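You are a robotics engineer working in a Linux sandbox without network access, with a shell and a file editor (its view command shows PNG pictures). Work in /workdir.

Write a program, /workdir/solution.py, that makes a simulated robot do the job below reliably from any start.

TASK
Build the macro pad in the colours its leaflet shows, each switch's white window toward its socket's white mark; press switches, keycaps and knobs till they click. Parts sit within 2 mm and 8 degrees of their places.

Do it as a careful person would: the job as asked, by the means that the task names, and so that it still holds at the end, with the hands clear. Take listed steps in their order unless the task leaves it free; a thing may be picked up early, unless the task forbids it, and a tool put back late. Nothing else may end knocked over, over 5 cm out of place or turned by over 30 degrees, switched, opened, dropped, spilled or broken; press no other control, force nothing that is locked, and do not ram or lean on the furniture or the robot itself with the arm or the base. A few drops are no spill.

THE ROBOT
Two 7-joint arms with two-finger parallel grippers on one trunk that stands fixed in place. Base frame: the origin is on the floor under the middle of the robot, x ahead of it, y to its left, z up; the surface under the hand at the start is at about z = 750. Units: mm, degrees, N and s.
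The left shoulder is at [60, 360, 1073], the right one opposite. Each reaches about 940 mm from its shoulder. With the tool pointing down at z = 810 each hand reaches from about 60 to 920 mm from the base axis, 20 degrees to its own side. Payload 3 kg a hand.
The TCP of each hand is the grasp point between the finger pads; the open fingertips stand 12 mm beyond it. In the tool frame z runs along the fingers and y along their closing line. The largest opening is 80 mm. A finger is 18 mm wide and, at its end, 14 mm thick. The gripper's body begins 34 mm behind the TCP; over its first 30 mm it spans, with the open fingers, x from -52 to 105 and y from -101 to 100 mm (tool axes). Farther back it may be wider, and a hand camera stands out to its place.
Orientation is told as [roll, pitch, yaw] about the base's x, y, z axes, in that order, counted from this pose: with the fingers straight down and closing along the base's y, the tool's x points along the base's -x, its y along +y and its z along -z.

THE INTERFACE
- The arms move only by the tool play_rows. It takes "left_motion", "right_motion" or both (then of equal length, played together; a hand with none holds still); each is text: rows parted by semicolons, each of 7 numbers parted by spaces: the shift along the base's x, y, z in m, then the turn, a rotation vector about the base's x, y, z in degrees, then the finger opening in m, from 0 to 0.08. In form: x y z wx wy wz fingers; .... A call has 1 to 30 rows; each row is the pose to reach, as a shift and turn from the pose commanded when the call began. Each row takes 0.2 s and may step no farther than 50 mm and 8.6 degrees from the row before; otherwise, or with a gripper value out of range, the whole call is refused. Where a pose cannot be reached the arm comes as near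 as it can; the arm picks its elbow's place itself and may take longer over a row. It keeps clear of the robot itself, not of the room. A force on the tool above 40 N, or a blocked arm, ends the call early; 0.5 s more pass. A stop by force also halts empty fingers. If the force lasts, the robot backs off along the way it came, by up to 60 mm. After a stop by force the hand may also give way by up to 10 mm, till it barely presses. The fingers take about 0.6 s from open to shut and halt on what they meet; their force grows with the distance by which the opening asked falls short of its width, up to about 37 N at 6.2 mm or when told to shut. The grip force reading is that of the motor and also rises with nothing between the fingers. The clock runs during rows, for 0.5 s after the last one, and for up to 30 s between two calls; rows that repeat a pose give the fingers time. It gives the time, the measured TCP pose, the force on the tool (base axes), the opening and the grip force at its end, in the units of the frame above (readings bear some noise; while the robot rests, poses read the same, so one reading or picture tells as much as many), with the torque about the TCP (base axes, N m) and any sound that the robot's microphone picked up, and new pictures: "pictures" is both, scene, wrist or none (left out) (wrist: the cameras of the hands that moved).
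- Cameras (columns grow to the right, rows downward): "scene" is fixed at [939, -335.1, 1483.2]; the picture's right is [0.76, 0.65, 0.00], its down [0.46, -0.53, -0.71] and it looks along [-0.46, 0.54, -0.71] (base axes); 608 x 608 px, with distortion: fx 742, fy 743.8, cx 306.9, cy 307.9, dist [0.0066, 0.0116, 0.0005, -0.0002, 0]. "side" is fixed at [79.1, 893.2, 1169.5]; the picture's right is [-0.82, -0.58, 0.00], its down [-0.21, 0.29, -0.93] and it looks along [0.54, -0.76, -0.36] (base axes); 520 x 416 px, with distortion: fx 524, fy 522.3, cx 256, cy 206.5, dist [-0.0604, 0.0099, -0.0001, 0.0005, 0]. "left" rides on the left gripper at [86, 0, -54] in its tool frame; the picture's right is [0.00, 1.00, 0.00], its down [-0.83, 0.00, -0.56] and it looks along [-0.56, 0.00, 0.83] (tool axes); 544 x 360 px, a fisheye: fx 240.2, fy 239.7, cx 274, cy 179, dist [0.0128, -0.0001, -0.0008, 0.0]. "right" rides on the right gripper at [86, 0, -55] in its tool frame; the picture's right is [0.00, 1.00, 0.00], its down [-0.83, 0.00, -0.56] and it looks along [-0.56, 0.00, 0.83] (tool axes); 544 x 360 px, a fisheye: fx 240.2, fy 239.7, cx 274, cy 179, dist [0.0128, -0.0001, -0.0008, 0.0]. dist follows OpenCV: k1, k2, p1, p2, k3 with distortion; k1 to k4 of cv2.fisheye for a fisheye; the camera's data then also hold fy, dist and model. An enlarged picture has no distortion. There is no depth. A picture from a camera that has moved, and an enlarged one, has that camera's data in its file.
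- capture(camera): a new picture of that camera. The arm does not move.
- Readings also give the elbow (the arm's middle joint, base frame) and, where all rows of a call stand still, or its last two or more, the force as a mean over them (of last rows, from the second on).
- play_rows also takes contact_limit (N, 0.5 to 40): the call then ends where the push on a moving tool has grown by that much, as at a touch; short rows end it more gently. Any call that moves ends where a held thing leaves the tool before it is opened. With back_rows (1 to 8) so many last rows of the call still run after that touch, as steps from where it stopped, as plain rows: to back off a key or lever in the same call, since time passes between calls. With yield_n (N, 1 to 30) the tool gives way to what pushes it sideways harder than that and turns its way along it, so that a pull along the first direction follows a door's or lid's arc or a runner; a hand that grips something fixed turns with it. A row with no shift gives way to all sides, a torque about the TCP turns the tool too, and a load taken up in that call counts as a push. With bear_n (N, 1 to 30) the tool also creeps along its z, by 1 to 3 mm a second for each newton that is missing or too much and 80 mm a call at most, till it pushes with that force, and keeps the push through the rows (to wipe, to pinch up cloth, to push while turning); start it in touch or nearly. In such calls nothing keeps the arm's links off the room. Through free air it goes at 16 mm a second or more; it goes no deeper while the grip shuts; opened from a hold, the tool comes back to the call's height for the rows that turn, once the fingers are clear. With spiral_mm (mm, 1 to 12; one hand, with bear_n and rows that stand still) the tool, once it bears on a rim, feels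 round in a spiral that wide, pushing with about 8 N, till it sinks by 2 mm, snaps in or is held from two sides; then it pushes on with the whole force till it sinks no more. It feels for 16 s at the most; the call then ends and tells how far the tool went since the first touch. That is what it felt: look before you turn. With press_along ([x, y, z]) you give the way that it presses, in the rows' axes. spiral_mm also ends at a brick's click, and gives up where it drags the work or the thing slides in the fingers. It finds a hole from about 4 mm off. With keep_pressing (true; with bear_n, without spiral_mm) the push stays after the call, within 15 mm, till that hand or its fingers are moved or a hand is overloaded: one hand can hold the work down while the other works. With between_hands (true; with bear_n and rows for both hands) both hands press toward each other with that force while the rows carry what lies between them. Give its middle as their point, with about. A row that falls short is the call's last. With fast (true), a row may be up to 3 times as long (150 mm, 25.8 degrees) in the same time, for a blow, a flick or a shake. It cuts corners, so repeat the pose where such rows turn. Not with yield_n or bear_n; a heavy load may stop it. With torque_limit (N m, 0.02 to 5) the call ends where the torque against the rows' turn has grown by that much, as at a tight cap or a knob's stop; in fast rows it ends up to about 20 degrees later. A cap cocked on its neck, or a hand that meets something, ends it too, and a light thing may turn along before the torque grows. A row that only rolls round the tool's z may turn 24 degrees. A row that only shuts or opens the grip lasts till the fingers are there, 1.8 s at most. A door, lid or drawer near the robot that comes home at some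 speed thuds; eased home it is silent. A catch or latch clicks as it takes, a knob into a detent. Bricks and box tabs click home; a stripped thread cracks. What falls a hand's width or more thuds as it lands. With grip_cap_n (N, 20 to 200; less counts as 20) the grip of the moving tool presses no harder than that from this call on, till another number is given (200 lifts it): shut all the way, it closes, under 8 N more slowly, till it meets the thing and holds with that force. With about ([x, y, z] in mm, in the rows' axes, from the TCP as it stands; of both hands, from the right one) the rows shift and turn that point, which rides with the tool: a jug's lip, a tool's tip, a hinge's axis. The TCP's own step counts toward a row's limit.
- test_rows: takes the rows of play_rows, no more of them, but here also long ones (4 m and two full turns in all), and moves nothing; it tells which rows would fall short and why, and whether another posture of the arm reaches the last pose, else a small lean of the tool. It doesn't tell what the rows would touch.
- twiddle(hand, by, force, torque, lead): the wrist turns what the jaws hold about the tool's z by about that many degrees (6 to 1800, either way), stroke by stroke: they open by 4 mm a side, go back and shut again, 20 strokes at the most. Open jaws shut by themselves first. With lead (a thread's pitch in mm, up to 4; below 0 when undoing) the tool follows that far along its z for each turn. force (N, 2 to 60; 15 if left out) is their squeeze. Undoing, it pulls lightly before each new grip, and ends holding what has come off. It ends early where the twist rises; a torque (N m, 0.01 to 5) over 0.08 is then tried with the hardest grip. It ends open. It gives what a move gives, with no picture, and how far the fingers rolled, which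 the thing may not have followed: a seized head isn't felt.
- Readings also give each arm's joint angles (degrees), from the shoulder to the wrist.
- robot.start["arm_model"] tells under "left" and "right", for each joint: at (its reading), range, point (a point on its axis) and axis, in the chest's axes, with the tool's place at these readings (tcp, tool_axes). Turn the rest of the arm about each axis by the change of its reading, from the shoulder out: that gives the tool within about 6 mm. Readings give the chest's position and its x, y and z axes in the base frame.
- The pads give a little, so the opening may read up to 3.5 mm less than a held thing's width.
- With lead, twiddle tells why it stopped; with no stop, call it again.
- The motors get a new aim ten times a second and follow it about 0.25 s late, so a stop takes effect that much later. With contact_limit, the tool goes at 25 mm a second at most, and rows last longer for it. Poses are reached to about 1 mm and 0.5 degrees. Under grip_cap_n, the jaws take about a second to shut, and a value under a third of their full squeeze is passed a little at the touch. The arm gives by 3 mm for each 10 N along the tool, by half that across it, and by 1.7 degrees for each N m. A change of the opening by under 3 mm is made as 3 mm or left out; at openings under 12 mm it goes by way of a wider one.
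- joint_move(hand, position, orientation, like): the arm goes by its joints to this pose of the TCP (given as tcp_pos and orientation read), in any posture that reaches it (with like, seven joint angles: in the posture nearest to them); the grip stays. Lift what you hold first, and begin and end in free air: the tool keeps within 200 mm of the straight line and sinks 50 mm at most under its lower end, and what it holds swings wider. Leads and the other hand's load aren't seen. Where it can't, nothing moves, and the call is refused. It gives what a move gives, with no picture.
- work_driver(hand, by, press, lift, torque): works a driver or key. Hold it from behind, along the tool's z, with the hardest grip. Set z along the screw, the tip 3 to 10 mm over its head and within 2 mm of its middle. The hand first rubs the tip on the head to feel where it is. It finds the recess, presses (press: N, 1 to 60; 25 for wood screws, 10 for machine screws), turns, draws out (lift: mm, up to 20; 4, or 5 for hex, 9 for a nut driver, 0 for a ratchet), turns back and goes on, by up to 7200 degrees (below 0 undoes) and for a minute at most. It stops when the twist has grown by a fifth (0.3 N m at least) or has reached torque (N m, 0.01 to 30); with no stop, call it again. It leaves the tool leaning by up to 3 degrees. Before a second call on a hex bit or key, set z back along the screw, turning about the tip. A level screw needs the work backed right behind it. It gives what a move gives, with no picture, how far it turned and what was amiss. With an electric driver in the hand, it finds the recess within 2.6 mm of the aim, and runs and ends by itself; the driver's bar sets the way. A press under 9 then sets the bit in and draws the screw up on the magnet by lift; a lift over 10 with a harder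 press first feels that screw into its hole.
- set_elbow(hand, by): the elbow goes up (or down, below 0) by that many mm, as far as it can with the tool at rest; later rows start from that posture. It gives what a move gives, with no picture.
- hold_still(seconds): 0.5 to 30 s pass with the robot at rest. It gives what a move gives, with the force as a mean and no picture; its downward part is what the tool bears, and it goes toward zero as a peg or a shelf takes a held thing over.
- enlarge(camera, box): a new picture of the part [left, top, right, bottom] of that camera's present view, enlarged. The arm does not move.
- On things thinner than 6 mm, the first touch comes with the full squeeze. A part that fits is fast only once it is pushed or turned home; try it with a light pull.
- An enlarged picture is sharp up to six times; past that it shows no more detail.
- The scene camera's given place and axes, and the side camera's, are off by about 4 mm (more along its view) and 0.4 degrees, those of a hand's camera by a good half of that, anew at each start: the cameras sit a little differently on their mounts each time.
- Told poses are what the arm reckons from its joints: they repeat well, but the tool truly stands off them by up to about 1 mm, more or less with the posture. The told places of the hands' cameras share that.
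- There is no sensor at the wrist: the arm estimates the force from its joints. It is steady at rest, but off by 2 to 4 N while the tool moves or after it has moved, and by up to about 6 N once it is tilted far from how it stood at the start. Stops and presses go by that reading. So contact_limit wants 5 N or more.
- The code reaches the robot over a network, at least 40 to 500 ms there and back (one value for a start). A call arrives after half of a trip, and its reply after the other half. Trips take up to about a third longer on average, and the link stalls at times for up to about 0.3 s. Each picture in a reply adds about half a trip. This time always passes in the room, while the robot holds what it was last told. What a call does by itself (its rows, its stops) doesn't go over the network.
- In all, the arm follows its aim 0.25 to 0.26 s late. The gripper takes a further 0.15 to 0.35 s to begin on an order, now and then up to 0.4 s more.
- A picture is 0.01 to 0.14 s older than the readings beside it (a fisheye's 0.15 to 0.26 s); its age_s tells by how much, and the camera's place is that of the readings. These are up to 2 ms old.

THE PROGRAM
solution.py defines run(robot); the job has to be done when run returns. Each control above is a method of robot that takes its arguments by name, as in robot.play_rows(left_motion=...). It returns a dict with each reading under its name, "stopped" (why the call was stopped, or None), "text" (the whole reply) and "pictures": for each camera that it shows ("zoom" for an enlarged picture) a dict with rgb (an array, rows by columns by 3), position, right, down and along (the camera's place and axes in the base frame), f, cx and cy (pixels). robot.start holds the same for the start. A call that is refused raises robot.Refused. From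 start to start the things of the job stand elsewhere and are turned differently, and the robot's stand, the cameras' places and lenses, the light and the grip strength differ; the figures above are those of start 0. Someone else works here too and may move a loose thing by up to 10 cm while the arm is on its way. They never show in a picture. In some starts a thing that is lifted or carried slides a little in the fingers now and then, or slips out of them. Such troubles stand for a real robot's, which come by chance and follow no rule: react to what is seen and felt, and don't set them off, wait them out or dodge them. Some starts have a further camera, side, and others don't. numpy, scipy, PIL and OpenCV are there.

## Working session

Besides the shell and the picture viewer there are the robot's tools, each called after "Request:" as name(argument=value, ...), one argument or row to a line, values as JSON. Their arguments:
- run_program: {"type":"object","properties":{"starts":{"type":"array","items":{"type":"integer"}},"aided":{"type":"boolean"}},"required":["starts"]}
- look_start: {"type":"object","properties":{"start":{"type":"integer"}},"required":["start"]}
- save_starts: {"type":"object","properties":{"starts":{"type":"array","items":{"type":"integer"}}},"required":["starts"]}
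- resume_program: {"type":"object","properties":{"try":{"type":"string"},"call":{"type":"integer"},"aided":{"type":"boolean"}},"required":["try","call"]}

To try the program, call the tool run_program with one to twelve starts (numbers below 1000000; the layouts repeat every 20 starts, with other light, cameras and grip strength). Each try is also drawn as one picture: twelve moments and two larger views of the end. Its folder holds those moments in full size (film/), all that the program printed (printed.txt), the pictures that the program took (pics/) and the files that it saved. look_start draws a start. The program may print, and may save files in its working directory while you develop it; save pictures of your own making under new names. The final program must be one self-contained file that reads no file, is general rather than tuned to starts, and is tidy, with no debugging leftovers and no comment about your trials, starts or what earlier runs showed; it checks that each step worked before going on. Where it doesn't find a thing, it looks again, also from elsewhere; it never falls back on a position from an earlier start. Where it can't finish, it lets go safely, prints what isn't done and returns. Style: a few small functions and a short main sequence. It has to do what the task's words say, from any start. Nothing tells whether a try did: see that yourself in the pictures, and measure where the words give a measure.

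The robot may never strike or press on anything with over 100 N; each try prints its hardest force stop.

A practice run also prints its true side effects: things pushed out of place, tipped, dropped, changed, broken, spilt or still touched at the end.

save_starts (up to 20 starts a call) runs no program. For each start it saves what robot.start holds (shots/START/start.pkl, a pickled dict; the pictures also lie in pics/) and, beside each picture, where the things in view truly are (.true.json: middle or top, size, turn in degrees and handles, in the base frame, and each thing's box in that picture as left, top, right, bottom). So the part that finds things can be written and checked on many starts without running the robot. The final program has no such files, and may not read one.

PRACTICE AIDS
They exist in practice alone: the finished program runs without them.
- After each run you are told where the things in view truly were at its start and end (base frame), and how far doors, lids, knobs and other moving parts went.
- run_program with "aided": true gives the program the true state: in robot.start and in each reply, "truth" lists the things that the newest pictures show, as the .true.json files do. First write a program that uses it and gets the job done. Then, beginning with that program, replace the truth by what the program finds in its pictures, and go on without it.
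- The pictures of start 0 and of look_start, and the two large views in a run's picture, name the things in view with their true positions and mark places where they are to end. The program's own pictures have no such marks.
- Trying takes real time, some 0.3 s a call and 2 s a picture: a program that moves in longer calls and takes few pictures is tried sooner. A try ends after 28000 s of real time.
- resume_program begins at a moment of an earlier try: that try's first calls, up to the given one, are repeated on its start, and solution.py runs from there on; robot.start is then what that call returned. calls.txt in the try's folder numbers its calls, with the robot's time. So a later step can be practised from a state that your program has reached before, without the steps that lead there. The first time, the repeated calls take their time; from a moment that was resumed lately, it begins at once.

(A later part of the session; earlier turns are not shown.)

View /workdir/dev/m.png

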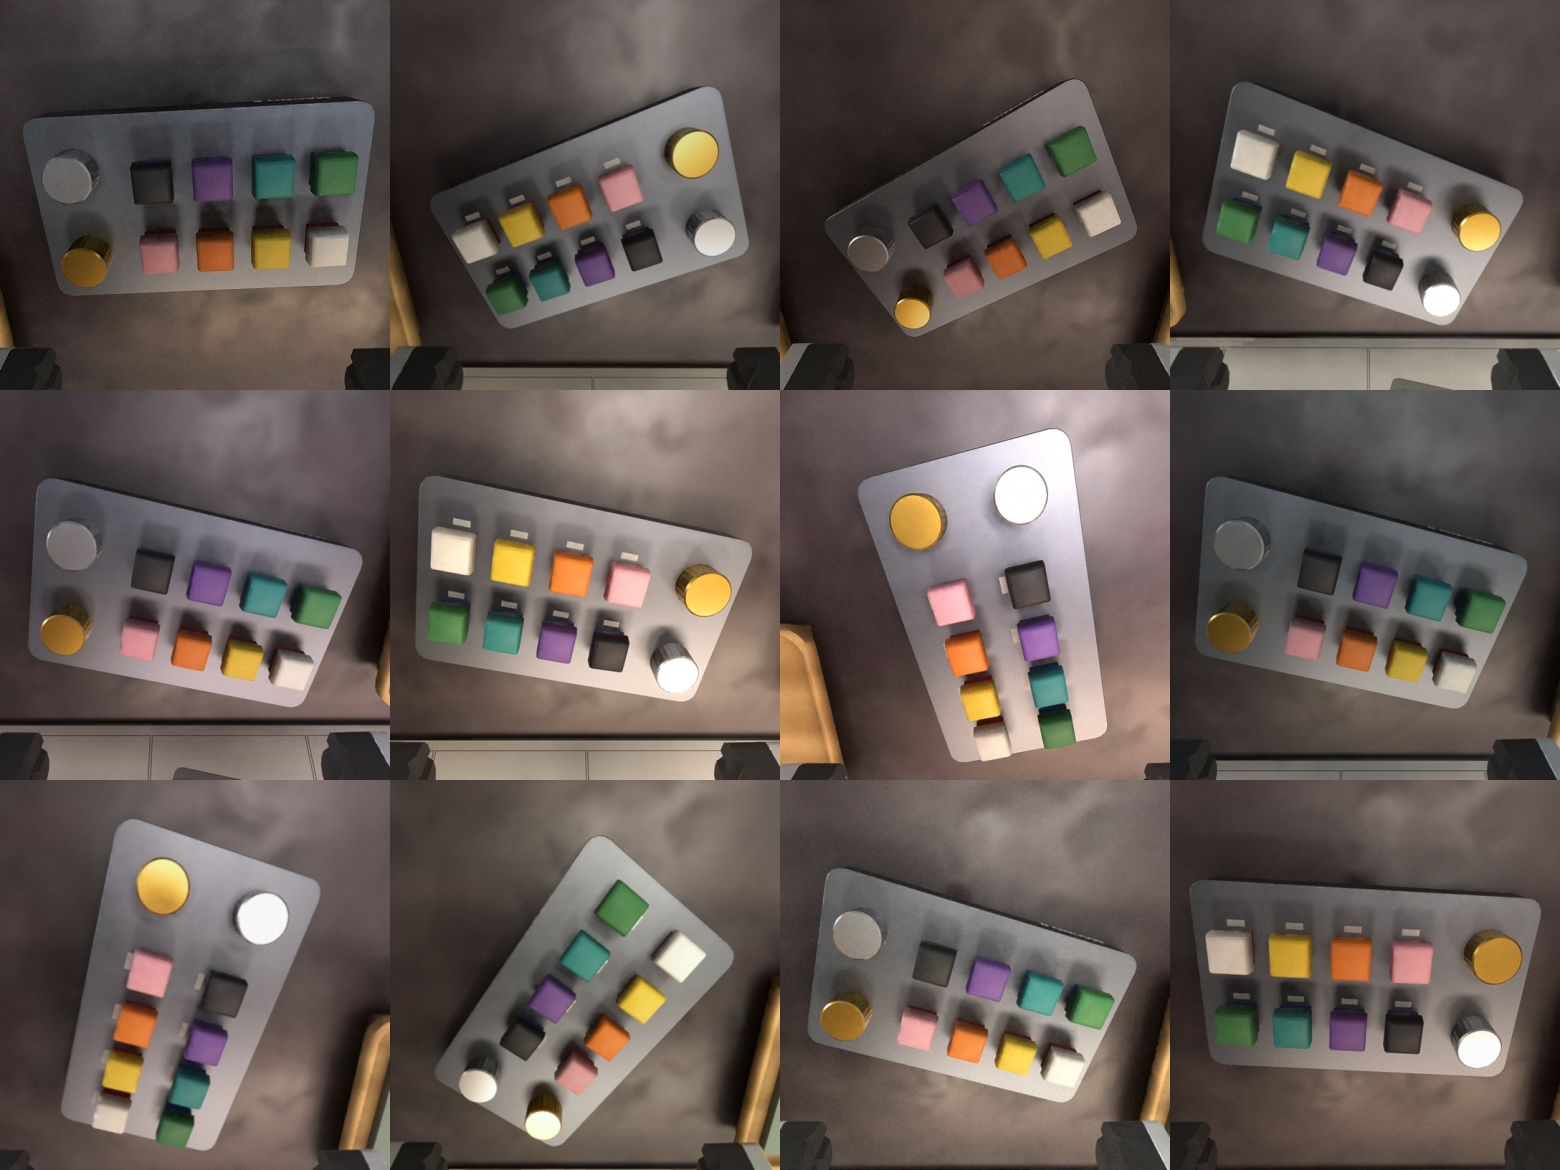

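```bash
cd /workdir; cat > dev/lg.sh <<'E'
#!/bin/bash
awk -v a=$2 -v b=$3 '{n=substr($1,2)+0} n>=a&&n<=b' /workdir/runs/$1/log.txt | sed -E "s/\['stopped in row ([0-9]+).*as much as was asked.*/TOUCHED \1/; s/\['heard: snap.*/SNAP/; s/\{'contact_limit': ([0-9]+)\}/lim\1/; s/ t[0-9]+ / /; s/    \././; s/([0-9]\.[0-9])0\b/\1/g" | cut -c1-${4:-150}
E
chmod +x dev/lg.sh; dev/lg.sh 010_start6 23 64; echo; dev/lg.sh 010_start14 38 60; echo; dev/lg.sh 010_start7 347 356; echo; dev/lg.sh 010_start1 545 553
```

```text
#23 calibrate left [530.24 138.51 772.91|r0.0 p0.0 y163.6] 0.84 [0.87 0.92 0.91 0.74] [-0.62 -1.52 -1.93]
#23 ===== red switch (-60, 18)
#24. l [559.7 390.1 1030.0|r-0.0 p19.9 y-0.2] err [-0.3  0.1  0. ] gap 80.1 F [-1.2, -1.4, -0.1]  
#25 sightings red [(-0.7, 622, 430), (-0.7, 622, 329), (-0.29, 570, 379), (-0.23, 569, 278)]
#26. l [666.3 430.3 840.1|r-0.1 p0.0 y0.0] err [-0.7  0.3 -0.6] gap 41.0 F [-1.0, -0.4, -0.8]  
#27 rough [621.0 429.33 786.48|r0.0 p0.0 y-90.1] 0.84
#28. l [620.7 429.5 824.1|r0.0 p0.1 y-90.0] err [-0.3   0.17  0.1 ] gap 41.0 F [-0.7, -0.8, 0.2]  
#29. l [620.6 429.5 823.1|r0.0 p0.1 y-90.0] err [-0.4   0.17  0.12] gap 41.0 F [-0.9, -0.4, 0.6] lim10 
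#30 fine [620.95 429.33 786.44|r0.0 p0.0 y-89.6] 0.88
#31. l [620.4 429.7 809.9|r-0.1 p0.1 y-89.5] err [-0.55  0.37  0.36] gap 19.0 F [-1.1, -1.0, -1.1] lim10 
#32. l [621.5 428.8 809.0|r-0.1 p0.1 y-89.5] err [-0.   -0.15 -0.17] gap 19.0 F [0.1, -0.1, -0.9]  
#33. l [620.9 429.5 810.3|r-0.1 p0.1 y-89.5] err [-0.05  0.02  0.59] gap 19.0 F [0.1, -1.0, -0.8]  
#34. l [620.9 430.2 795.9|r-0.1 p0.1 y-89.5] err [-0.05  0.72 -0.45] gap 19.0 F [1.0, 0.0, -0.6] lim7 
#35. l [621.0 430.2 795.9|r-0.1 p0.1 y-89.5] err [ 0.05  0.72 -0.45] gap 14.6 F [1.1, 0.0, -0.5]  
#35 held [0.89 -0.04 -9.46|r0.1 p-0.1 y-0.1] 14.6
#36. l [621.3 429.8 823.9|r-0.1 p0.1 y-89.4] err [ 0.35  0.32 -0.1 ] gap 14.6 F [-1.7, -0.4, -2.0]  
#37 in hand [0.07 -0.24 -0.2|r-0.0 p-0.4 y-0.0] 0.86 14.6
#38. l [583.5 104.2 826.6|r0.0 p0.1 y163.5] err [-0.05  0.19  0.23] gap 14.6 F [-1.5, 0.0, 0.7]  
#39 track [531.67 139.14 773.94|r0.0 p0.0 y162.9] 0.76
#40. l [584.6 104.2 800.1|r0.0 p0.0 y163.0] err [ 0.04  0.19 -0.1 ] gap 14.6 F [-1.4, 0.8, -0.3] lim10 
#41 in hand [0.13 -0.29 -0.23|r0.0 p-0.2 y0.0] 0.89 14.6
#42. l [584.7 104.3 800.1|r0.0 p0.0 y163.0] err [ 0.17  0.79 -0.1 ] gap 14.6 F [-1.4, 0.7, -0.3]  
#43. l [584.6 103.1 799.8|r0.0 p0.0 y163.0] err [ 0.21  0.19 -0.4 ] gap 14.6 F [-0.7, 0.8, -0.6]  
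#44. l [584.8 102.2 787.0|r0.0 p0.0 y163.0] err [ 0.41 -0.71  5.66] gap 14.6 F [-2.6, 0.5, 1.6] lim7 TOUCHED 10
#44 TOUCH switch 3.07 [-0.68 1.36 3.06|r-0.0 p-0.2 y0.1] clear 26.73 14.6
#45. l [584.1 103.3 823.3|r-0.1 p0.2 y162.9] err [-0.7  1.1 -0.7] gap 14.6 F [-0.3, -1.8, -1.7]  
#46. l [584.2 104.6 827.8|r0.0 p0.2 y162.9] err [-0.36  0.9   0.17] gap 14.6 F [-0.9, -0.2, -2.5]  
#47 track [531.34 138.52 773.02|r0.0 p0.0 y163.5] 0.8
#48. l [584.6 104.8 799.2|r0.2 p0.6 y163.4] err [-0.01  1.14 -0.32] gap 14.6 F [-0.8, -1.3, 0.3] lim10 
#49 in hand [0.05 0.15 0.23|r-0.0 p-0.2 y0.0] 0.9 14.6
#50. l [584.1 104.0 799.6|r0.2 p0.6 y163.4] err [-0.57  1.33  0.08] gap 14.6 F [-0.9, -0.3, 0.4]  
#51. l [584.8 103.4 799.3|r0.2 p0.6 y163.4] err [-0.44  0.93  0.18] gap 14.6 F [-0.2, 0.1, -0.4]  
#52. l [585.2 103.4 786.7|r0.2 p0.6 y163.4] err [-0.04  0.93  7.09] gap 14.6 F [-1.0, 0.4, -0.4] lim7 TOUCHED 9
#52 TOUCH switch 3.91 [-0.66 0.23 3.9|r0.2 p0.1 y-0.1] clear 26.31 14.6
#53. l [584.2 103.0 824.0|r0.2 p0.6 y163.4] err [-1.  -0.4  0. ] gap 14.6 F [1.5, -1.0, -0.1]  
#54. l [584.5 103.5 826.8|r-0.2 p0.8 y163.4] err [-0.17 -0.3   0.31] gap 14.6 F [1.4, -0.7, -1.0]  
#55 track [531.13 138.62 773.02|r0.0 p0.0 y163.5] 0.75
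#56. l [584.5 103.7 799.2|r-0.2 p0.8 y163.4] err [ 0.05 -0.19 -0.09] gap 14.6 F [-1.9, 1.0, -1.2] lim10 
#57 in hand [0.06 -0.12 -0.09|r-0.0 p-0.2 y0.0] 0.9 14.6
#58. l [583.5 104.1 785.0|r-0.2 p0.8 y163.4] err [-0.95  0.21  5.03] gap 14.6 F [0.4, -1.6, 0.4] lim7 TOUCHED 10
#58 TOUCH switch 2.12 [0.98 -0.05 2.13|r-0.2 p0.2 y-0.1] clear 26.78 14.6
#59. l [583.7 103.9 785.0|r-0.2 p0.8 y163.4] err [ 0.2 -0.2  0. ] gap 19.7 F [0.2, -1.5, 0.1]  
#60. l [584.1 104.1 803.6|r-0.2 p-0.2 y163.5] err [ 0.56 -0.21  0.28] gap 19.7 F [0.4, -0.8, -0.7]  
#61. l [584.1 104.1 803.6|r-0.2 p-0.3 y163.5] err [ 0.56 -0.21  0.28] gap 0.0 F [0.3, -1.0, -0.7]  
#62. l [584.3 103.9 796.1|r-0.2 p-0.3 y163.5] err [ 0.76 -0.41 19.06] gap 0.0 F [-0.5, -0.5, -0.3] lim10 TOUCHED 10
#62 PRESS switch 10 False 0.78
#63. l [584.7 103.9 795.2|r-0.2 p-0.3 y163.5] err [ 0.4   0.   17.88] gap 0.0 F [0.3, -1.2, -1.7] lim14 SNAP
#63 PRESS switch 14 True -0.12
#64. l [584.3 103.6 810.6|r-0.2 p-0.3 y163.5] err [-0.4 -0.3 -0.6] gap 29.9 F [-2.2, -0.5, -1.6]  

#38 track [551.12 32.98 772.86|r0.0 p0.0 y-102.8] 0.87
#39. l [582.4 87.6 800.1|r0.0 p-0.2 y-102.9] err [0.43 0.11 0.31] gap 14.9 F [1.0, -1.2, 1.2] lim10 
#40 in hand [0.19 0.04 -0.34|r0.0 p0.3 y0.0] 0.84 14.9
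#41. l [582.4 87.6 800.2|r0.0 p-0.2 y-102.9] err [ 0.84 -0.02  0.41] gap 14.9 F [0.9, -1.2, 1.1]  
#42. l [581.5 87.8 800.3|r0.0 p-0.2 y-102.9] err [0.36 0.05 0.61] gap 14.9 F [1.2, -1.2, 1.0]  
#43. l [581.4 87.4 793.4|r0.2 p-0.1 y-102.9] err [ 0.26 -0.35 13.38] gap 14.9 F [-0.8, -1.9, 2.9] lim7 TOUCHED 6
#43 TOUCH switch 9.77 [0.51 -0.5 9.77|r0.2 p0.2 y-0.1] clear -10.07 14.9
#44. l [581.3 88.3 823.4|r0.1 p-0.2 y-102.9] err [-0.1  0.9 -0.6] gap 14.9 F [0.8, -1.3, -0.3]  
#45. l [581.9 87.8 827.5|r-0.3 p-0.6 y-102.9] err [-0.09  0.07  0.17] gap 14.9 F [0.5, -1.7, 0.0]  
#46 track [551.0 32.87 772.98|r0.0 p0.0 y-102.8] 0.9
#47. l [581.9 87.5 800.3|r-0.3 p-0.6 y-102.9] err [ 0.05 -0.13  0.05] gap 14.9 F [0.5, -1.5, 1.7] lim10 
#48 in hand [0.12 -0.03 0.12|r-0.0 p0.2 y0.0] 0.85 14.9
#49. l [581.8 87.4 790.8|r-0.0 p-0.6 y-102.8] err [-0.05 -0.23 10.23] gap 14.9 F [0.4, -0.7, 1.5] lim7 TOUCHED 7
#49 TOUCH switch 7.17 [0.45 -0.03 7.17|r-0.0 p-0.1 y-0.0] clear -10.07 14.9
#50. l [581.7 88.4 823.7|r-0.3 p-0.5 y-102.7] err [-0.1  1.  -0.3] gap 14.9 F [0.6, -0.7, 1.0]  
#51. l [581.7 88.3 826.7|r-0.3 p-0.5 y-102.8] err [-0.21  0.53 -0.63] gap 14.9 F [0.3, -0.3, 0.2]  
#52 track [550.89 32.75 772.96|r0.0 p0.0 y-102.9] 0.88
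#53. l [582.1 88.3 799.4|r-0.3 p-0.5 y-102.8] err [ 0.23  0.68 -0.71] gap 14.9 F [1.0, -0.3, 0.4] lim10 
#54 in hand [0.07 -0.06 0.02|r0.0 p0.0 y0.0] 0.85 14.9
#55. l [581.8 87.5 799.7|r-0.3 p-0.5 y-102.8] err [ 0.09  0.5  -0.41] gap 14.9 F [1.4, -0.1, 0.2]  
#56. l [581.9 86.9 785.1|r0.4 p-0.4 y-102.7] err [ 0.19 -0.1   4.1 ] gap 14.9 F [0.7, 0.0, -0.7] lim7 TOUCHED 11
#56 TOUCH switch 1.51 [0.78 0.13 1.5|r0.4 p0.1 y0.2] clear -10.13 14.9
#57. l [582.0 86.9 785.1|r0.4 p-0.4 y-102.7] err [0.1 0.  0. ] gap 19.8 F [1.0, -0.4, -1.1]  
#58. l [581.9 86.9 803.6|r0.1 p0.1 y-102.8] err [ 0.11 -0.34  0.34] gap 19.8 F [0.7, -0.2, -0.8]  
#59. l [581.9 86.9 803.4|r0.1 p0.1 y-102.7] err [ 0.11 -0.34  0.14] gap 0.0 F [0.7, -0.1, -0.7]  
#60. l [582.4 86.5 796.3|r0.1 p0.1 y-102.7] err [ 0.61 -0.74 19.18] gap 0.0 F [1.7, 0.8, 0.9] lim10 TOUCHED 9
#60 PRESS switch 10 False 1.04

#347. l [570.9 -37.0 802.8|r-0.1 p-0.1 y-91.1] err [-0.83  0.7  -0.55] gap 21.1 F [0.1, 0.0, 2.8]  
#348. l [571.6 -37.4 787.3|r-0.1 p-0.1 y-91.2] err [-0.13  0.3  -0.33] gap 21.1 F [-1.4, -0.3, 2.3] lim7 
#349. l [571.6 -37.4 787.4|r-0.1 p-0.1 y-91.2] err [-0.13  0.3  -0.23] gap 17.0 F [-1.2, -0.3, 2.4]  
#349 held [-0.58 -0.71 -13.82|r0.1 p0.1 y0.2] 17.0
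#350. l [571.1 -36.8 824.0|r0.0 p-0.1 y-91.1] err [-0.63  0.9   0.  ] gap 17.0 F [0.0, -0.9, 0.3]  
#351 in hand [0.14 0.14 0.55|r0.0 p0.5 y0.0] 0.75 17.0
#352. l [534.9 135.8 828.7|r-0.2 p0.0 y-36.7] err [-0.4   0.16 -0.34] gap 17.0 F [-0.5, -1.3, -1.3]  
#353 track [507.39 134.36 772.22|r0.0 p0.0 y-37.5] 0.88
#354. l [534.7 135.7 804.4|r-0.1 p-0.4 y-37.7] err [-0.77  0.17 -0.44] gap 17.0 F [0.0, -1.0, 2.8] lim10 
#355 in hand [-0.01 0.22 -3.77|r-0.0 p-0.1 y0.0] 0.79 17.0
#356. l [535.8 135.6 804.7|r-0.3 p0.1 y-37.6] err [-0.34  0.45 -0.14] gap 17.0 F [0.0, -0.4, -0.8]  

#545. r [569.7 -232.6 814.8|r0.0 p-0.3 y90.1] err [-0.29 -0.45 -0.61] gap 46.9 F [0.3, 0.1, 1.1] lim10 
#546 fine [570.56 -232.16 772.96|r0.0 p0.0 y90.0] 0.71
#547. r [570.2 -232.2 808.6|r0.0 p-0.3 y90.1] err [-0.36 -0.04 -0.56] gap 25.2 F [-0.2, -1.1, 0.6] lim10 
#548. r [570.0 -232.3 809.8|r0.0 p-0.3 y90.1] err [-0.91 -0.19  0.07] gap 25.2 F [-1.1, -1.3, -0.6]  
#549. r [571.2 -232.7 808.7|r0.0 p-0.3 y90.1] err [-0.27 -0.73 -0.39] gap 25.2 F [-1.5, 0.0, 0.1]  
#550. r [571.3 -232.1 787.0|r0.0 p-0.3 y90.1] err [-0.17 -0.13 -0.36] gap 25.2 F [-0.1, 0.1, 1.6] lim7 
#551. r [571.3 -232.1 787.0|r0.0 p-0.3 y90.1] err [-0.17 -0.13 -0.36] gap 21.4 F [-0.1, 0.0, 1.8]  
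#551 held [-0.13 0.74 -14.03|r-0.0 p0.3 y-0.1] 21.4
#552. r [571.4 -232.4 823.8|r0.0 p-0.3 y90.1] err [-0.07 -0.43 -0.2 ] gap 21.4 F [0.4, 0.4, -2.1]  
#553 in hand [-0.41 0.28 -5.03|r0.0 p-0.8 y-0.0] 0.86 21.4
```

```bash
cd /workdir/dev && ls && wc -l src/*.py && cat src/a_head.py
```

```text
CAL.pkl
M.py
ba.py
base.py
build.py
cal_0_left.pkl
cal_0_right.pkl
cal_4_left.pkl
cal_4_right.pkl
core.py
data.py
layouts.py
lg.sh
m.png
m2.png
mont.py
pic.py
scenes0.png
scenes1.png
shapes.py
src
stats.py
survey.py
survey.txt
t_blob.py
t_cal.py
t_clear.py
t_find.py
t_leaf.py
t_out.py
t_shape.py
t_show.py
tools.py
track.py
  125 src/a_head.py
  242 src/b_see.py
   96 src/c_move.py
  252 src/d_job.py
   58 src/z_debug.py
  773 total
"""Builds the macro pad as its leaflet shows. Lengths are in mm, angles in degrees, poses are 4x4 frames."""
from collections import namedtuple

import cv2
import numpy as np
from scipy.ndimage import gaussian_filter1d, maximum_filter
from scipy.optimize import linear_sum_assignment
from scipy.spatial.transform import Rotation

TABLE, PLATE, TRAVEL = 750, 772.7, 824
SOCKETS = [(x, y) for y in (18, -18) for x in (-60, -33, -6, 21)]
SHAFTS = [(58, 22), (58, -22)]
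COLOURS = {
    "switch": dict(red=(1.11, 0.48, 0.40), blue=(0.52, 0.65, 0.94)),
    "keycap": dict(white=(1.07, 1.03, 0.98), yellow=(1.01, 0.84, 0.30), orange=(0.95, 0.52, 0.24),
                   pink=(1.08, 0.81, 0.82), green=(0.33, 0.53, 0.33), teal=(0.39, 0.69, 0.67),
                   purple=(0.59, 0.43, 0.68), black=(0.30, 0.28, 0.27)),
    "knob": dict(gold=(0.71, 0.50, 0.17), silver=(0.64, 0.60, 0.56)),
}
WOOD = (0.76, 0.58, 0.37)
SEARCH_SPOTS = [(560, 110), (560, 390), (560, -170)]


class Stuck(Exception):
    """The job cannot go on."""


# Geometry

def pose(xyz=(0, 0, 0), yaw=0, pitch=0, roll=0):
    frame = np.eye(4)
    frame[:3, :3] = Rotation.from_euler("xyz", [roll, pitch, yaw], degrees=True).as_matrix()
    frame[:3, 3] = xyz
    return frame


def raised(frame, height):
    return pose((0, 0, height)) @ frame


def apply(frame, points):
    return np.asarray(points, float) @ frame[:3, :3].T + frame[:3, 3]


def between(frame, other):
    return np.linalg.inv(frame) @ other


def yaw_of(frame):
    return np.degrees(np.arctan2(frame[1, 0], frame[0, 0]))


def tilt_of(frame):
    return np.degrees(np.arccos(min(frame[2, 2], 1)))


def wrap(angle, middle=0):
    return (angle - middle + 180) % 360 - 180 + middle


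def nudged(frame, change):
    step = np.eye(4)
    step[:3, :3] = cv2.Rodrigues(np.radians(change[3:]))[0]
    step[:3, 3] = change[:3]
    return frame @ step


def box_corners(frame, half_x, half_y, low=0, high=0):
    return apply(frame, [[x, y, z] for x in (-half_x, half_x) for y in (-half_y, half_y) for z in (low, high)])


# Shapes. An edge is two points and a sign: 1 if dark inside, -1 if bright inside, 0 for any change of colour.

def ring(half, corner, z, steps=3):
    angles = np.radians([quarter + k * 90 / steps for quarter in (0, 90, 180, 270) for k in range(steps + 1)])
    signs = np.repeat([[1, 1], [-1, 1], [-1, -1], [1, -1]], steps + 1, axis=0)
    return np.c_[signs * (half - corner) + corner * np.c_[np.cos(angles), np.sin(angles)], np.full(len(angles), z)]


def pieces(a, b, count, sign=0):
    return [[*a + (b - a) * k / count, *a + (b - a) * (k + 1) / count, sign] for k in range(count)]


def rectangle(x, y, z, half_x, half_y, sign, count=1):
    corners = np.array([[1, 1, 0], [-1, 1, 0], [-1, -1, 0], [1, -1, 0], [1, 1, 0]]) * [half_x, half_y, 0] + [x, y, z]
    return [edge for a, b in zip(corners, corners[1:]) for edge in pieces(a, b, count, sign)]


def outline(vertices, eye):
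    """The edges of a convex body's silhouette as seen from eye."""
    rays = vertices - eye
    ahead = rays.mean(0) / np.linalg.norm(rays.mean(0))
    flat = rays @ np.linalg.svd(ahead[None])[2][1:].T / (rays @ ahead)[:, None]
    hull = vertices[cv2.convexHull(np.float32(flat * 1000), returnPoints=False).ravel()]
    return [edge for a, b in zip(hull, np.roll(hull, 1, axis=0))
            for edge in pieces(a, b, int(np.linalg.norm(np.cross(b - a, ahead)) / 3 + 0.6))]


class Kind(namedtuple("Kind", "name body face yaws turns grip seat entry crown")):
    """A kind of part: its shape, yaws to seek it at, turns it may be fitted with, and heights of its underside."""

    @property
    def half(self):
        return self.body[:, 0].max()

    @property
    def top(self):
        return self.body[:, 2].max()

    def edges(self, eye):
        return np.array(outline(self.body, eye) + self.face)

    def block(self, frame):
        return frame, np.array([1 - self.half, 1 - self.half, 1]), np.array([self.half - 1, self.half - 1, self.top - 1])


KNOB_RIM = ring(10, 10, 16.2, 6)
SWITCH = Kind("switch", np.vstack([ring(7.8, 0.5, 0, 1), ring(7.8, 0.5, 5.2, 1), ring(6.4, 0.5, 6.6, 1)]),
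              rectangle(0, 5.75, 6.6, 4, 2.3, -1, 2), yaws=range(0, 360, 15), turns=(0,), grip=10.5, seat=0.3, entry=8.5, crown=10)
KEYCAP = Kind("keycap", np.vstack([ring(8.8, 0.4, 0.3), ring(8.7, 0.4, 8.4), ring(8.25, 0.4, 9.45), ring(7.2, 0.4, 9.9)]),
              [], yaws=range(0, 90, 15), turns=(0, 180), grip=13.5, seat=6.8, entry=4, crown=9.9)
KNOB = Kind("knob", np.vstack([ring(10.5, 10.5, 0, 6), ring(11, 11, 0.5, 6), ring(11, 11, 15.2, 6), KNOB_RIM]),
            [[*a, *b, 0] for a, b in zip(KNOB_RIM, KNOB_RIM[1:]) if np.linalg.norm(a - b) > 1],
            yaws=(0,), turns=(0, 180), grip=14, seat=0.5, entry=11.5, crown=16.2)
Part = namedtuple("Part", "kind colour spot")
```

```bash
cd /workdir/dev && cat src/b_see.py
```

```text
# Seeing

def camera_pose(picture):
    frame = np.eye(4)
    frame[:3] = np.array([picture[key] for key in ("right", "down", "along", "position")]).T
    return frame


class View:
    """An enlarged picture with its camera's pose and the boxes that block its sight."""

    def __init__(self, picture, correction, blocks):
        self.rgb = picture["rgb"].astype(np.float32)
        self.focal, self.centre = picture["f"], np.array([picture["cx"], picture["cy"]])
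        self.told = camera_pose(picture)
        self.pose, self.blocks = self.told @ correction, blocks

    def pixels(self, points, camera=None):
        local = apply(np.linalg.inv(self.pose if camera is None else camera), points)
        return self.centre + self.focal * local[..., :2] / np.maximum(local[..., 2:], 1)

    def colours(self, pixels):
        return cv2.remap(self.rgb, pixels.astype(np.float32), None, cv2.INTER_LINEAR, borderMode=cv2.BORDER_REPLICATE)

    def shows(self, points):
        pixels = self.pixels(points)
        seen = ((pixels > 2) & (pixels < np.array(self.rgb.shape[1::-1]) - 3)).all(-1)
        for frame, low, high in self.blocks:
            inverse = np.linalg.inv(frame)
            eye = apply(inverse, self.pose[:3, 3])
            rays = apply(inverse, points) - eye + 1e-9
            near, far = np.sort([(low - eye) / rays, (high - eye) / rays], axis=0)
            seen &= near.max(-1) >= np.minimum(far.min(-1), 1)
        return seen

    def flat(self, frame, half):
        """The picture laid onto the frame's xy plane at 1 mm a pixel, each pixel's point, and whether it is in sight."""
        across = np.arange(-half, half + 1.0)
        points = apply(frame, np.stack(np.meshgrid(across, across, [0.0], indexing="ij"), -1)[:, :, 0])
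        return self.colours(self.pixels(points)), points, self.shows(points)

    def at_height(self, point, height):
        eye = self.pose[:3, 3]
        return eye + (point - eye) * (height - eye[2]) / (point[2] - eye[2])


def find_edges(view, frame, edges, reach):
    """For each model edge in sight: its middle, the pixel where the picture has it, its normal, and if it was found."""
    edges = edges[view.shows(apply(frame, edges[:, :6].reshape(-1, 2, 3))).all(1)]
    if not len(edges):
        return np.zeros((0, 3)), np.zeros((0, 2)), np.zeros((0, 2)), np.zeros(0)
    ends = apply(frame, edges[:, :6].reshape(-1, 2, 3))
    pixels = view.pixels(ends)
    along = pixels[:, 1] - pixels[:, 0]
    normal = along[:, ::-1] * [-1, 1] / np.linalg.norm(along, axis=1, keepdims=True)
    per_mm = view.focal / ((ends.mean(1) - view.pose[:3, 3]) @ view.pose[:3, 2])[:, None]
    offsets = np.linspace(-reach, reach, 41)
    line = pixels[:, :1] + np.linspace(0.15, 0.85, 12)[:, None] * along[:, None]
    grid = line[:, :, None] + offsets[:, None] * (normal * per_mm)[:, None, None]
    profiles = view.colours(grid.reshape(-1, 41, 2)).reshape(-1, 12, 41, 3).mean(1)
    blur = max(1.3, 2.4 / reach)
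    slope = gaussian_filter1d(profiles, blur, axis=1, order=1, mode="nearest") * blur * 2.5
    strength = np.where(edges[:, 6:] == 0, np.linalg.norm(slope, axis=2), edges[:, 6:] * slope.mean(2))
    peaks = (strength[:, 1:-1] > strength[:, :-2]) & (strength[:, 1:-1] >= strength[:, 2:])
    best = (strength[:, 1:-1] * peaks * (1 - 0.6 * (offsets[1:-1] / reach) ** 2)).argmax(1) + 1
    before, top, after = (strength[np.arange(len(best)), best + k] for k in (-1, 0, 1))
    offset = offsets[best] + reach / 40 * (after - before) / np.maximum(2 * top - before - after, 1e-6)
    found = view.pixels(ends.mean(1)) + np.clip(offset, -reach, reach)[:, None] * normal * per_mm
    return (edges[:, :3] + edges[:, 3:6]) / 2, found, normal / per_mm, (top > 3) & (top >= before) & (top >= after)


def fit(views, model, start, spread, reaches=(4, 2, 1, 0.6)):
    """Fits a model's edges to the views and returns its pose and the share of edges that agree.

    spread tells how far its shift and turn, and then those of the camera on its mount, may be off; 0 locks one.
    """
    spread = np.r_[spread, np.zeros(12 - len(spread))]
    free, change = spread > 0, np.zeros(12)
    cameras = [view.pose for view in views]

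    def misfit(change):
        frame = nudged(start, change[:6])
        return np.concatenate([((view.pixels(apply(frame, points), nudged(camera, change[6:])) - found) * normal).sum(1)
                               for view, camera, (points, found, normal, _) in zip(views, cameras, hits)])

    for reach in reaches:
        frame = nudged(start, change[:6])
        hits = [find_edges(view, frame, model.edges(between(frame, view.pose)[:3, 3]), reach) for view in views]
        valid = np.concatenate([hit[3] for hit in hits])
        errors = misfit(change)
        slopes = np.array([misfit(change + 1e-3 * unit) - errors for unit in np.eye(12)[free]]).T / 1e-3
        step = np.zeros(free.sum())
        for width in reach * np.array([0.6, 0.4, 0.3, 0.2, 0.2, 0.2]):
            weighted = slopes.T * valid / (1 + ((errors + slopes @ step) / width) ** 2) / 0.2 ** 2
            step = -np.linalg.solve(weighted @ slopes + np.diag(spread[free] ** -2.0),
                                    weighted @ errors + change[free] / spread[free] ** 2)
        change[free] += step
        for view, camera in zip(views, cameras):
            view.pose = nudged(camera, change[6:])
    agreeing = valid * np.exp(-0.5 * (misfit(change) / (0.4 * reaches[-1])) ** 2)
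    return nudged(start, change[:6]), agreeing.sum() / (len(agreeing) + 1)


def best_of(fits):
    return max(fits, key=lambda result: result[1])


def closedness(picture, seen):
    """How clearly each pixel is ringed by an outline of a part's size."""
    down, right = np.gradient(cv2.GaussianBlur(np.log(picture + 15), None, 0.8), axis=(0, 1))
    sides = []
    for angle in np.arange(16) * np.pi / 8:
        spoke = np.zeros((29, 29), np.uint8)
        for radius in range(7, 14):
            spoke[14 + round(radius * np.cos(angle)), 14 + round(radius * np.sin(angle))] = 1
        slope = np.linalg.norm(down * np.cos(angle) + right * np.sin(angle), axis=2) * seen
        sides.append(cv2.dilate(slope, spoke, borderValue=0))
    return cv2.GaussianBlur(np.sort(sides, axis=0)[1:6].mean(0).astype(np.float32), None, 2)


def peaks_of(score, least):
    return np.argwhere((score == maximum_filter(score, 15)) & (score > least))


def patch_colour(picture, row, column, half=4):
    return np.median(picture[max(row - half, 0):row + half + 1, max(column - half, 0):column + half + 1], axis=(0, 1))


def colour_cost(colour, kind, name):
    ratio = np.log((colour + 0.05) / (np.array(COLOURS[kind.name][name]) + 0.05))
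    return ratio.std(-1) * 3 ** 0.5 + np.abs(ratio.mean(-1)) * (0.1 if kind is KNOB else 0.4)


class Pad:
    """The case with the parts that are in it so far."""

    def __init__(self):
        self.frame, self.parts = None, []

    def place(self, part):
        return self.frame @ pose((*part.spot, part.kind.seat))

    def blocks(self):
        return [part.kind.block(self.place(part)) for part in self.parts]

    def covers(self, point):
        return (np.abs(apply(np.linalg.inv(self.frame), point)[:2]) < (80, 48)).all()

    def edges(self, eye):
        edges = rectangle(0, 0, 0, 79.7, 47.2, 0, 8)
        edges = [edge for index, edge in enumerate(edges) if 0 < index % 8 < 7]
        for x, y in SOCKETS:
            edges += rectangle(x, y + 11.28, 0, 4.05, 1.48, -1)
            if not any(part.spot == (x, y) for part in self.parts):
                edges += rectangle(x, y, 0, 7.47, 7.47, 1)
        for part in {part.spot: part for part in self.parts}.values():
            origin = np.array([*part.spot, part.kind.seat])
            edges += list(part.kind.edges(eye - origin)[::3] + [*origin, *origin, 0])
        return np.array(edges)

    def guesses(self, view, middle):
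        """The frames at which the grid of sockets best matches the picture."""
        picture, points, seen = view.flat(pose((*middle, PLATE + 5)), 200)
        ringed, guesses = np.minimum(closedness(picture, seen), 0.12), []
        for yaw in range(0, 360, 3):
            shifts = np.round(apply(pose(yaw=yaw), np.c_[SOCKETS, np.zeros(8)])[:, :2]).astype(int)
            score = sum(np.roll(ringed, -shift, axis=(0, 1)) for shift in shifts)
            guesses.append((pose((*points.reshape(-1, 3)[score.argmax(), :2], PLATE), yaw), score.max()))
        return [frame for frame, _ in sorted(guesses, key=lambda guess: -guess[1])[:16]]


def read_sheet(view, near):
    """Finds the leaflet's FROM ABOVE panel; returns the sheet's frame at its middle, or None."""
    facing = pose(near, -90) @ pose(roll=60)
    picture, points, seen = view.flat(facing, 300)
    value = picture.max(2)
    paper = cv2.morphologyEx(cv2.GaussianBlur(value, None, 1), cv2.MORPH_CLOSE, np.ones((81, 81), np.uint8))
    dark = np.uint8((value < 0.62 * paper) & seen)
    for contour in cv2.findContours(dark, cv2.RETR_LIST, cv2.CHAIN_APPROX_NONE)[0]:
        top, left, height, width = cv2.boundingRect(contour)
        if 55 < width < 140 and abs(width / height - 1.69) < 0.12 and cv2.contourArea(contour) > 0.88 * width * height:
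            eye, middle = view.pose[:3, 3], points[left:left + width, top:top + height].mean((0, 1))
            facing[:3, 3] = eye + (middle - eye) * 91 / width
            return facing
    return None


def printed_names(view, sheet, kind, spots):
    """The names of the colours that are printed at these spots of the sheet."""
    picture = view.flat(sheet, 220)[0]
    paper = patch_colour(picture, 220, 220 + 36)
    colours = [patch_colour(picture, 220 + round(u), 220 + round(v), 2) / paper for u, v in spots]
    names = list(COLOURS[kind.name])
    costs = np.array([[colour_cost(colour, kind, name) for name in names] for colour in colours])
    chosen = linear_sum_assignment(costs)
    note("printed", kind.name, costs[chosen])  #D
    return [names[index] for index in chosen[1]] if costs[chosen].max() < 0.5 else []


def sheet_parts(view, sheet):
    """All parts in the order of the leaflet's steps."""
    rows = printed_names(view, sheet, SWITCH, [(-166, 190), (-66, 190)])
    parts = [Part(SWITCH, name, spot) for name, spot in zip(np.repeat(rows, 4), SOCKETS)]
    for kind, spots in ((KEYCAP, SOCKETS), (KNOB, SHAFTS)):
        names = printed_names(view, sheet, kind, np.array(spots) * 0.567)
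        parts += [Part(kind, name, spot) for name, spot in zip(names, spots)]
    return parts


def sightings(view, middle, part, on_tray):
    """Points where something of the part's size and colour lies, the likeliest first. The trays' wood sets the white."""
    picture, points, seen = view.flat(pose((*middle, PLATE + 13)), 200)
    hue, saturation, _ = cv2.split(cv2.cvtColor(picture / 255, cv2.COLOR_RGB2HSV))
    wood = cv2.morphologyEx(np.uint8(seen & (hue > 18) & (hue < 50) & (saturation > 0.38)), cv2.MORPH_OPEN, np.ones((3, 3)))
    trays = np.zeros_like(wood)
    for contour in cv2.findContours(wood, cv2.RETR_EXTERNAL, cv2.CHAIN_APPROX_SIMPLE)[0]:
        if min(cv2.minAreaRect(contour)[1]) > 60:
            cv2.fillConvexPoly(trays, cv2.convexHull(contour), 1)
    if not trays.any():
        return []
    white, found = np.median(picture[wood & trays > 0], axis=0) / WOOD, []
    ringed, inside = closedness(picture, seen) * seen, cv2.erode(trays, np.ones((25, 25)))
    costs = {name: colour_cost(picture / white, part.kind, name) for name in COLOURS[part.kind.name]}
    alike = np.exp(-(costs[part.colour] / 0.22) ** 2) * (costs[part.colour] == np.min(list(costs.values()), axis=0))
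    alike = cv2.blur(alike, (13, 13))
    for row, column in peaks_of(ringed, 0.04):
        if alike[row, column] > 0.12 and inside[row, column] == on_tray:
            found.append((-alike[row, column] * min(ringed[row, column], 0.08) / 0.08, tuple(points[row, column])))
    note("sightings", part.colour, [(round(float(c), 2), int(p[0]), int(p[1])) for c, p in sorted(found)])  #D
    return [np.array(point) for _, point in sorted(found)]


def rough_pose(view, kind, point):
    """The pose of a part that stands near the point, from one picture taken from above."""
    picture, points, seen = view.flat(pose(point), 36)
    ringed = closedness(picture, seen) * seen * np.exp(-(np.linalg.norm(points - point, axis=2) / 30) ** 2)
    middle = points.reshape(-1, 3)[ringed.argmax()]
    starts = [pose(view.at_height(middle, height + kind.top / 2) - (0, 0, kind.top / 2), yaw)
              for height in (PLATE + 8, TABLE + 5) for yaw in kind.yaws]
    return best_of(fit([view], kind, start, [4, 4, 8, 0, 0, 10 * (kind is not KNOB)]) for start in starts)
```

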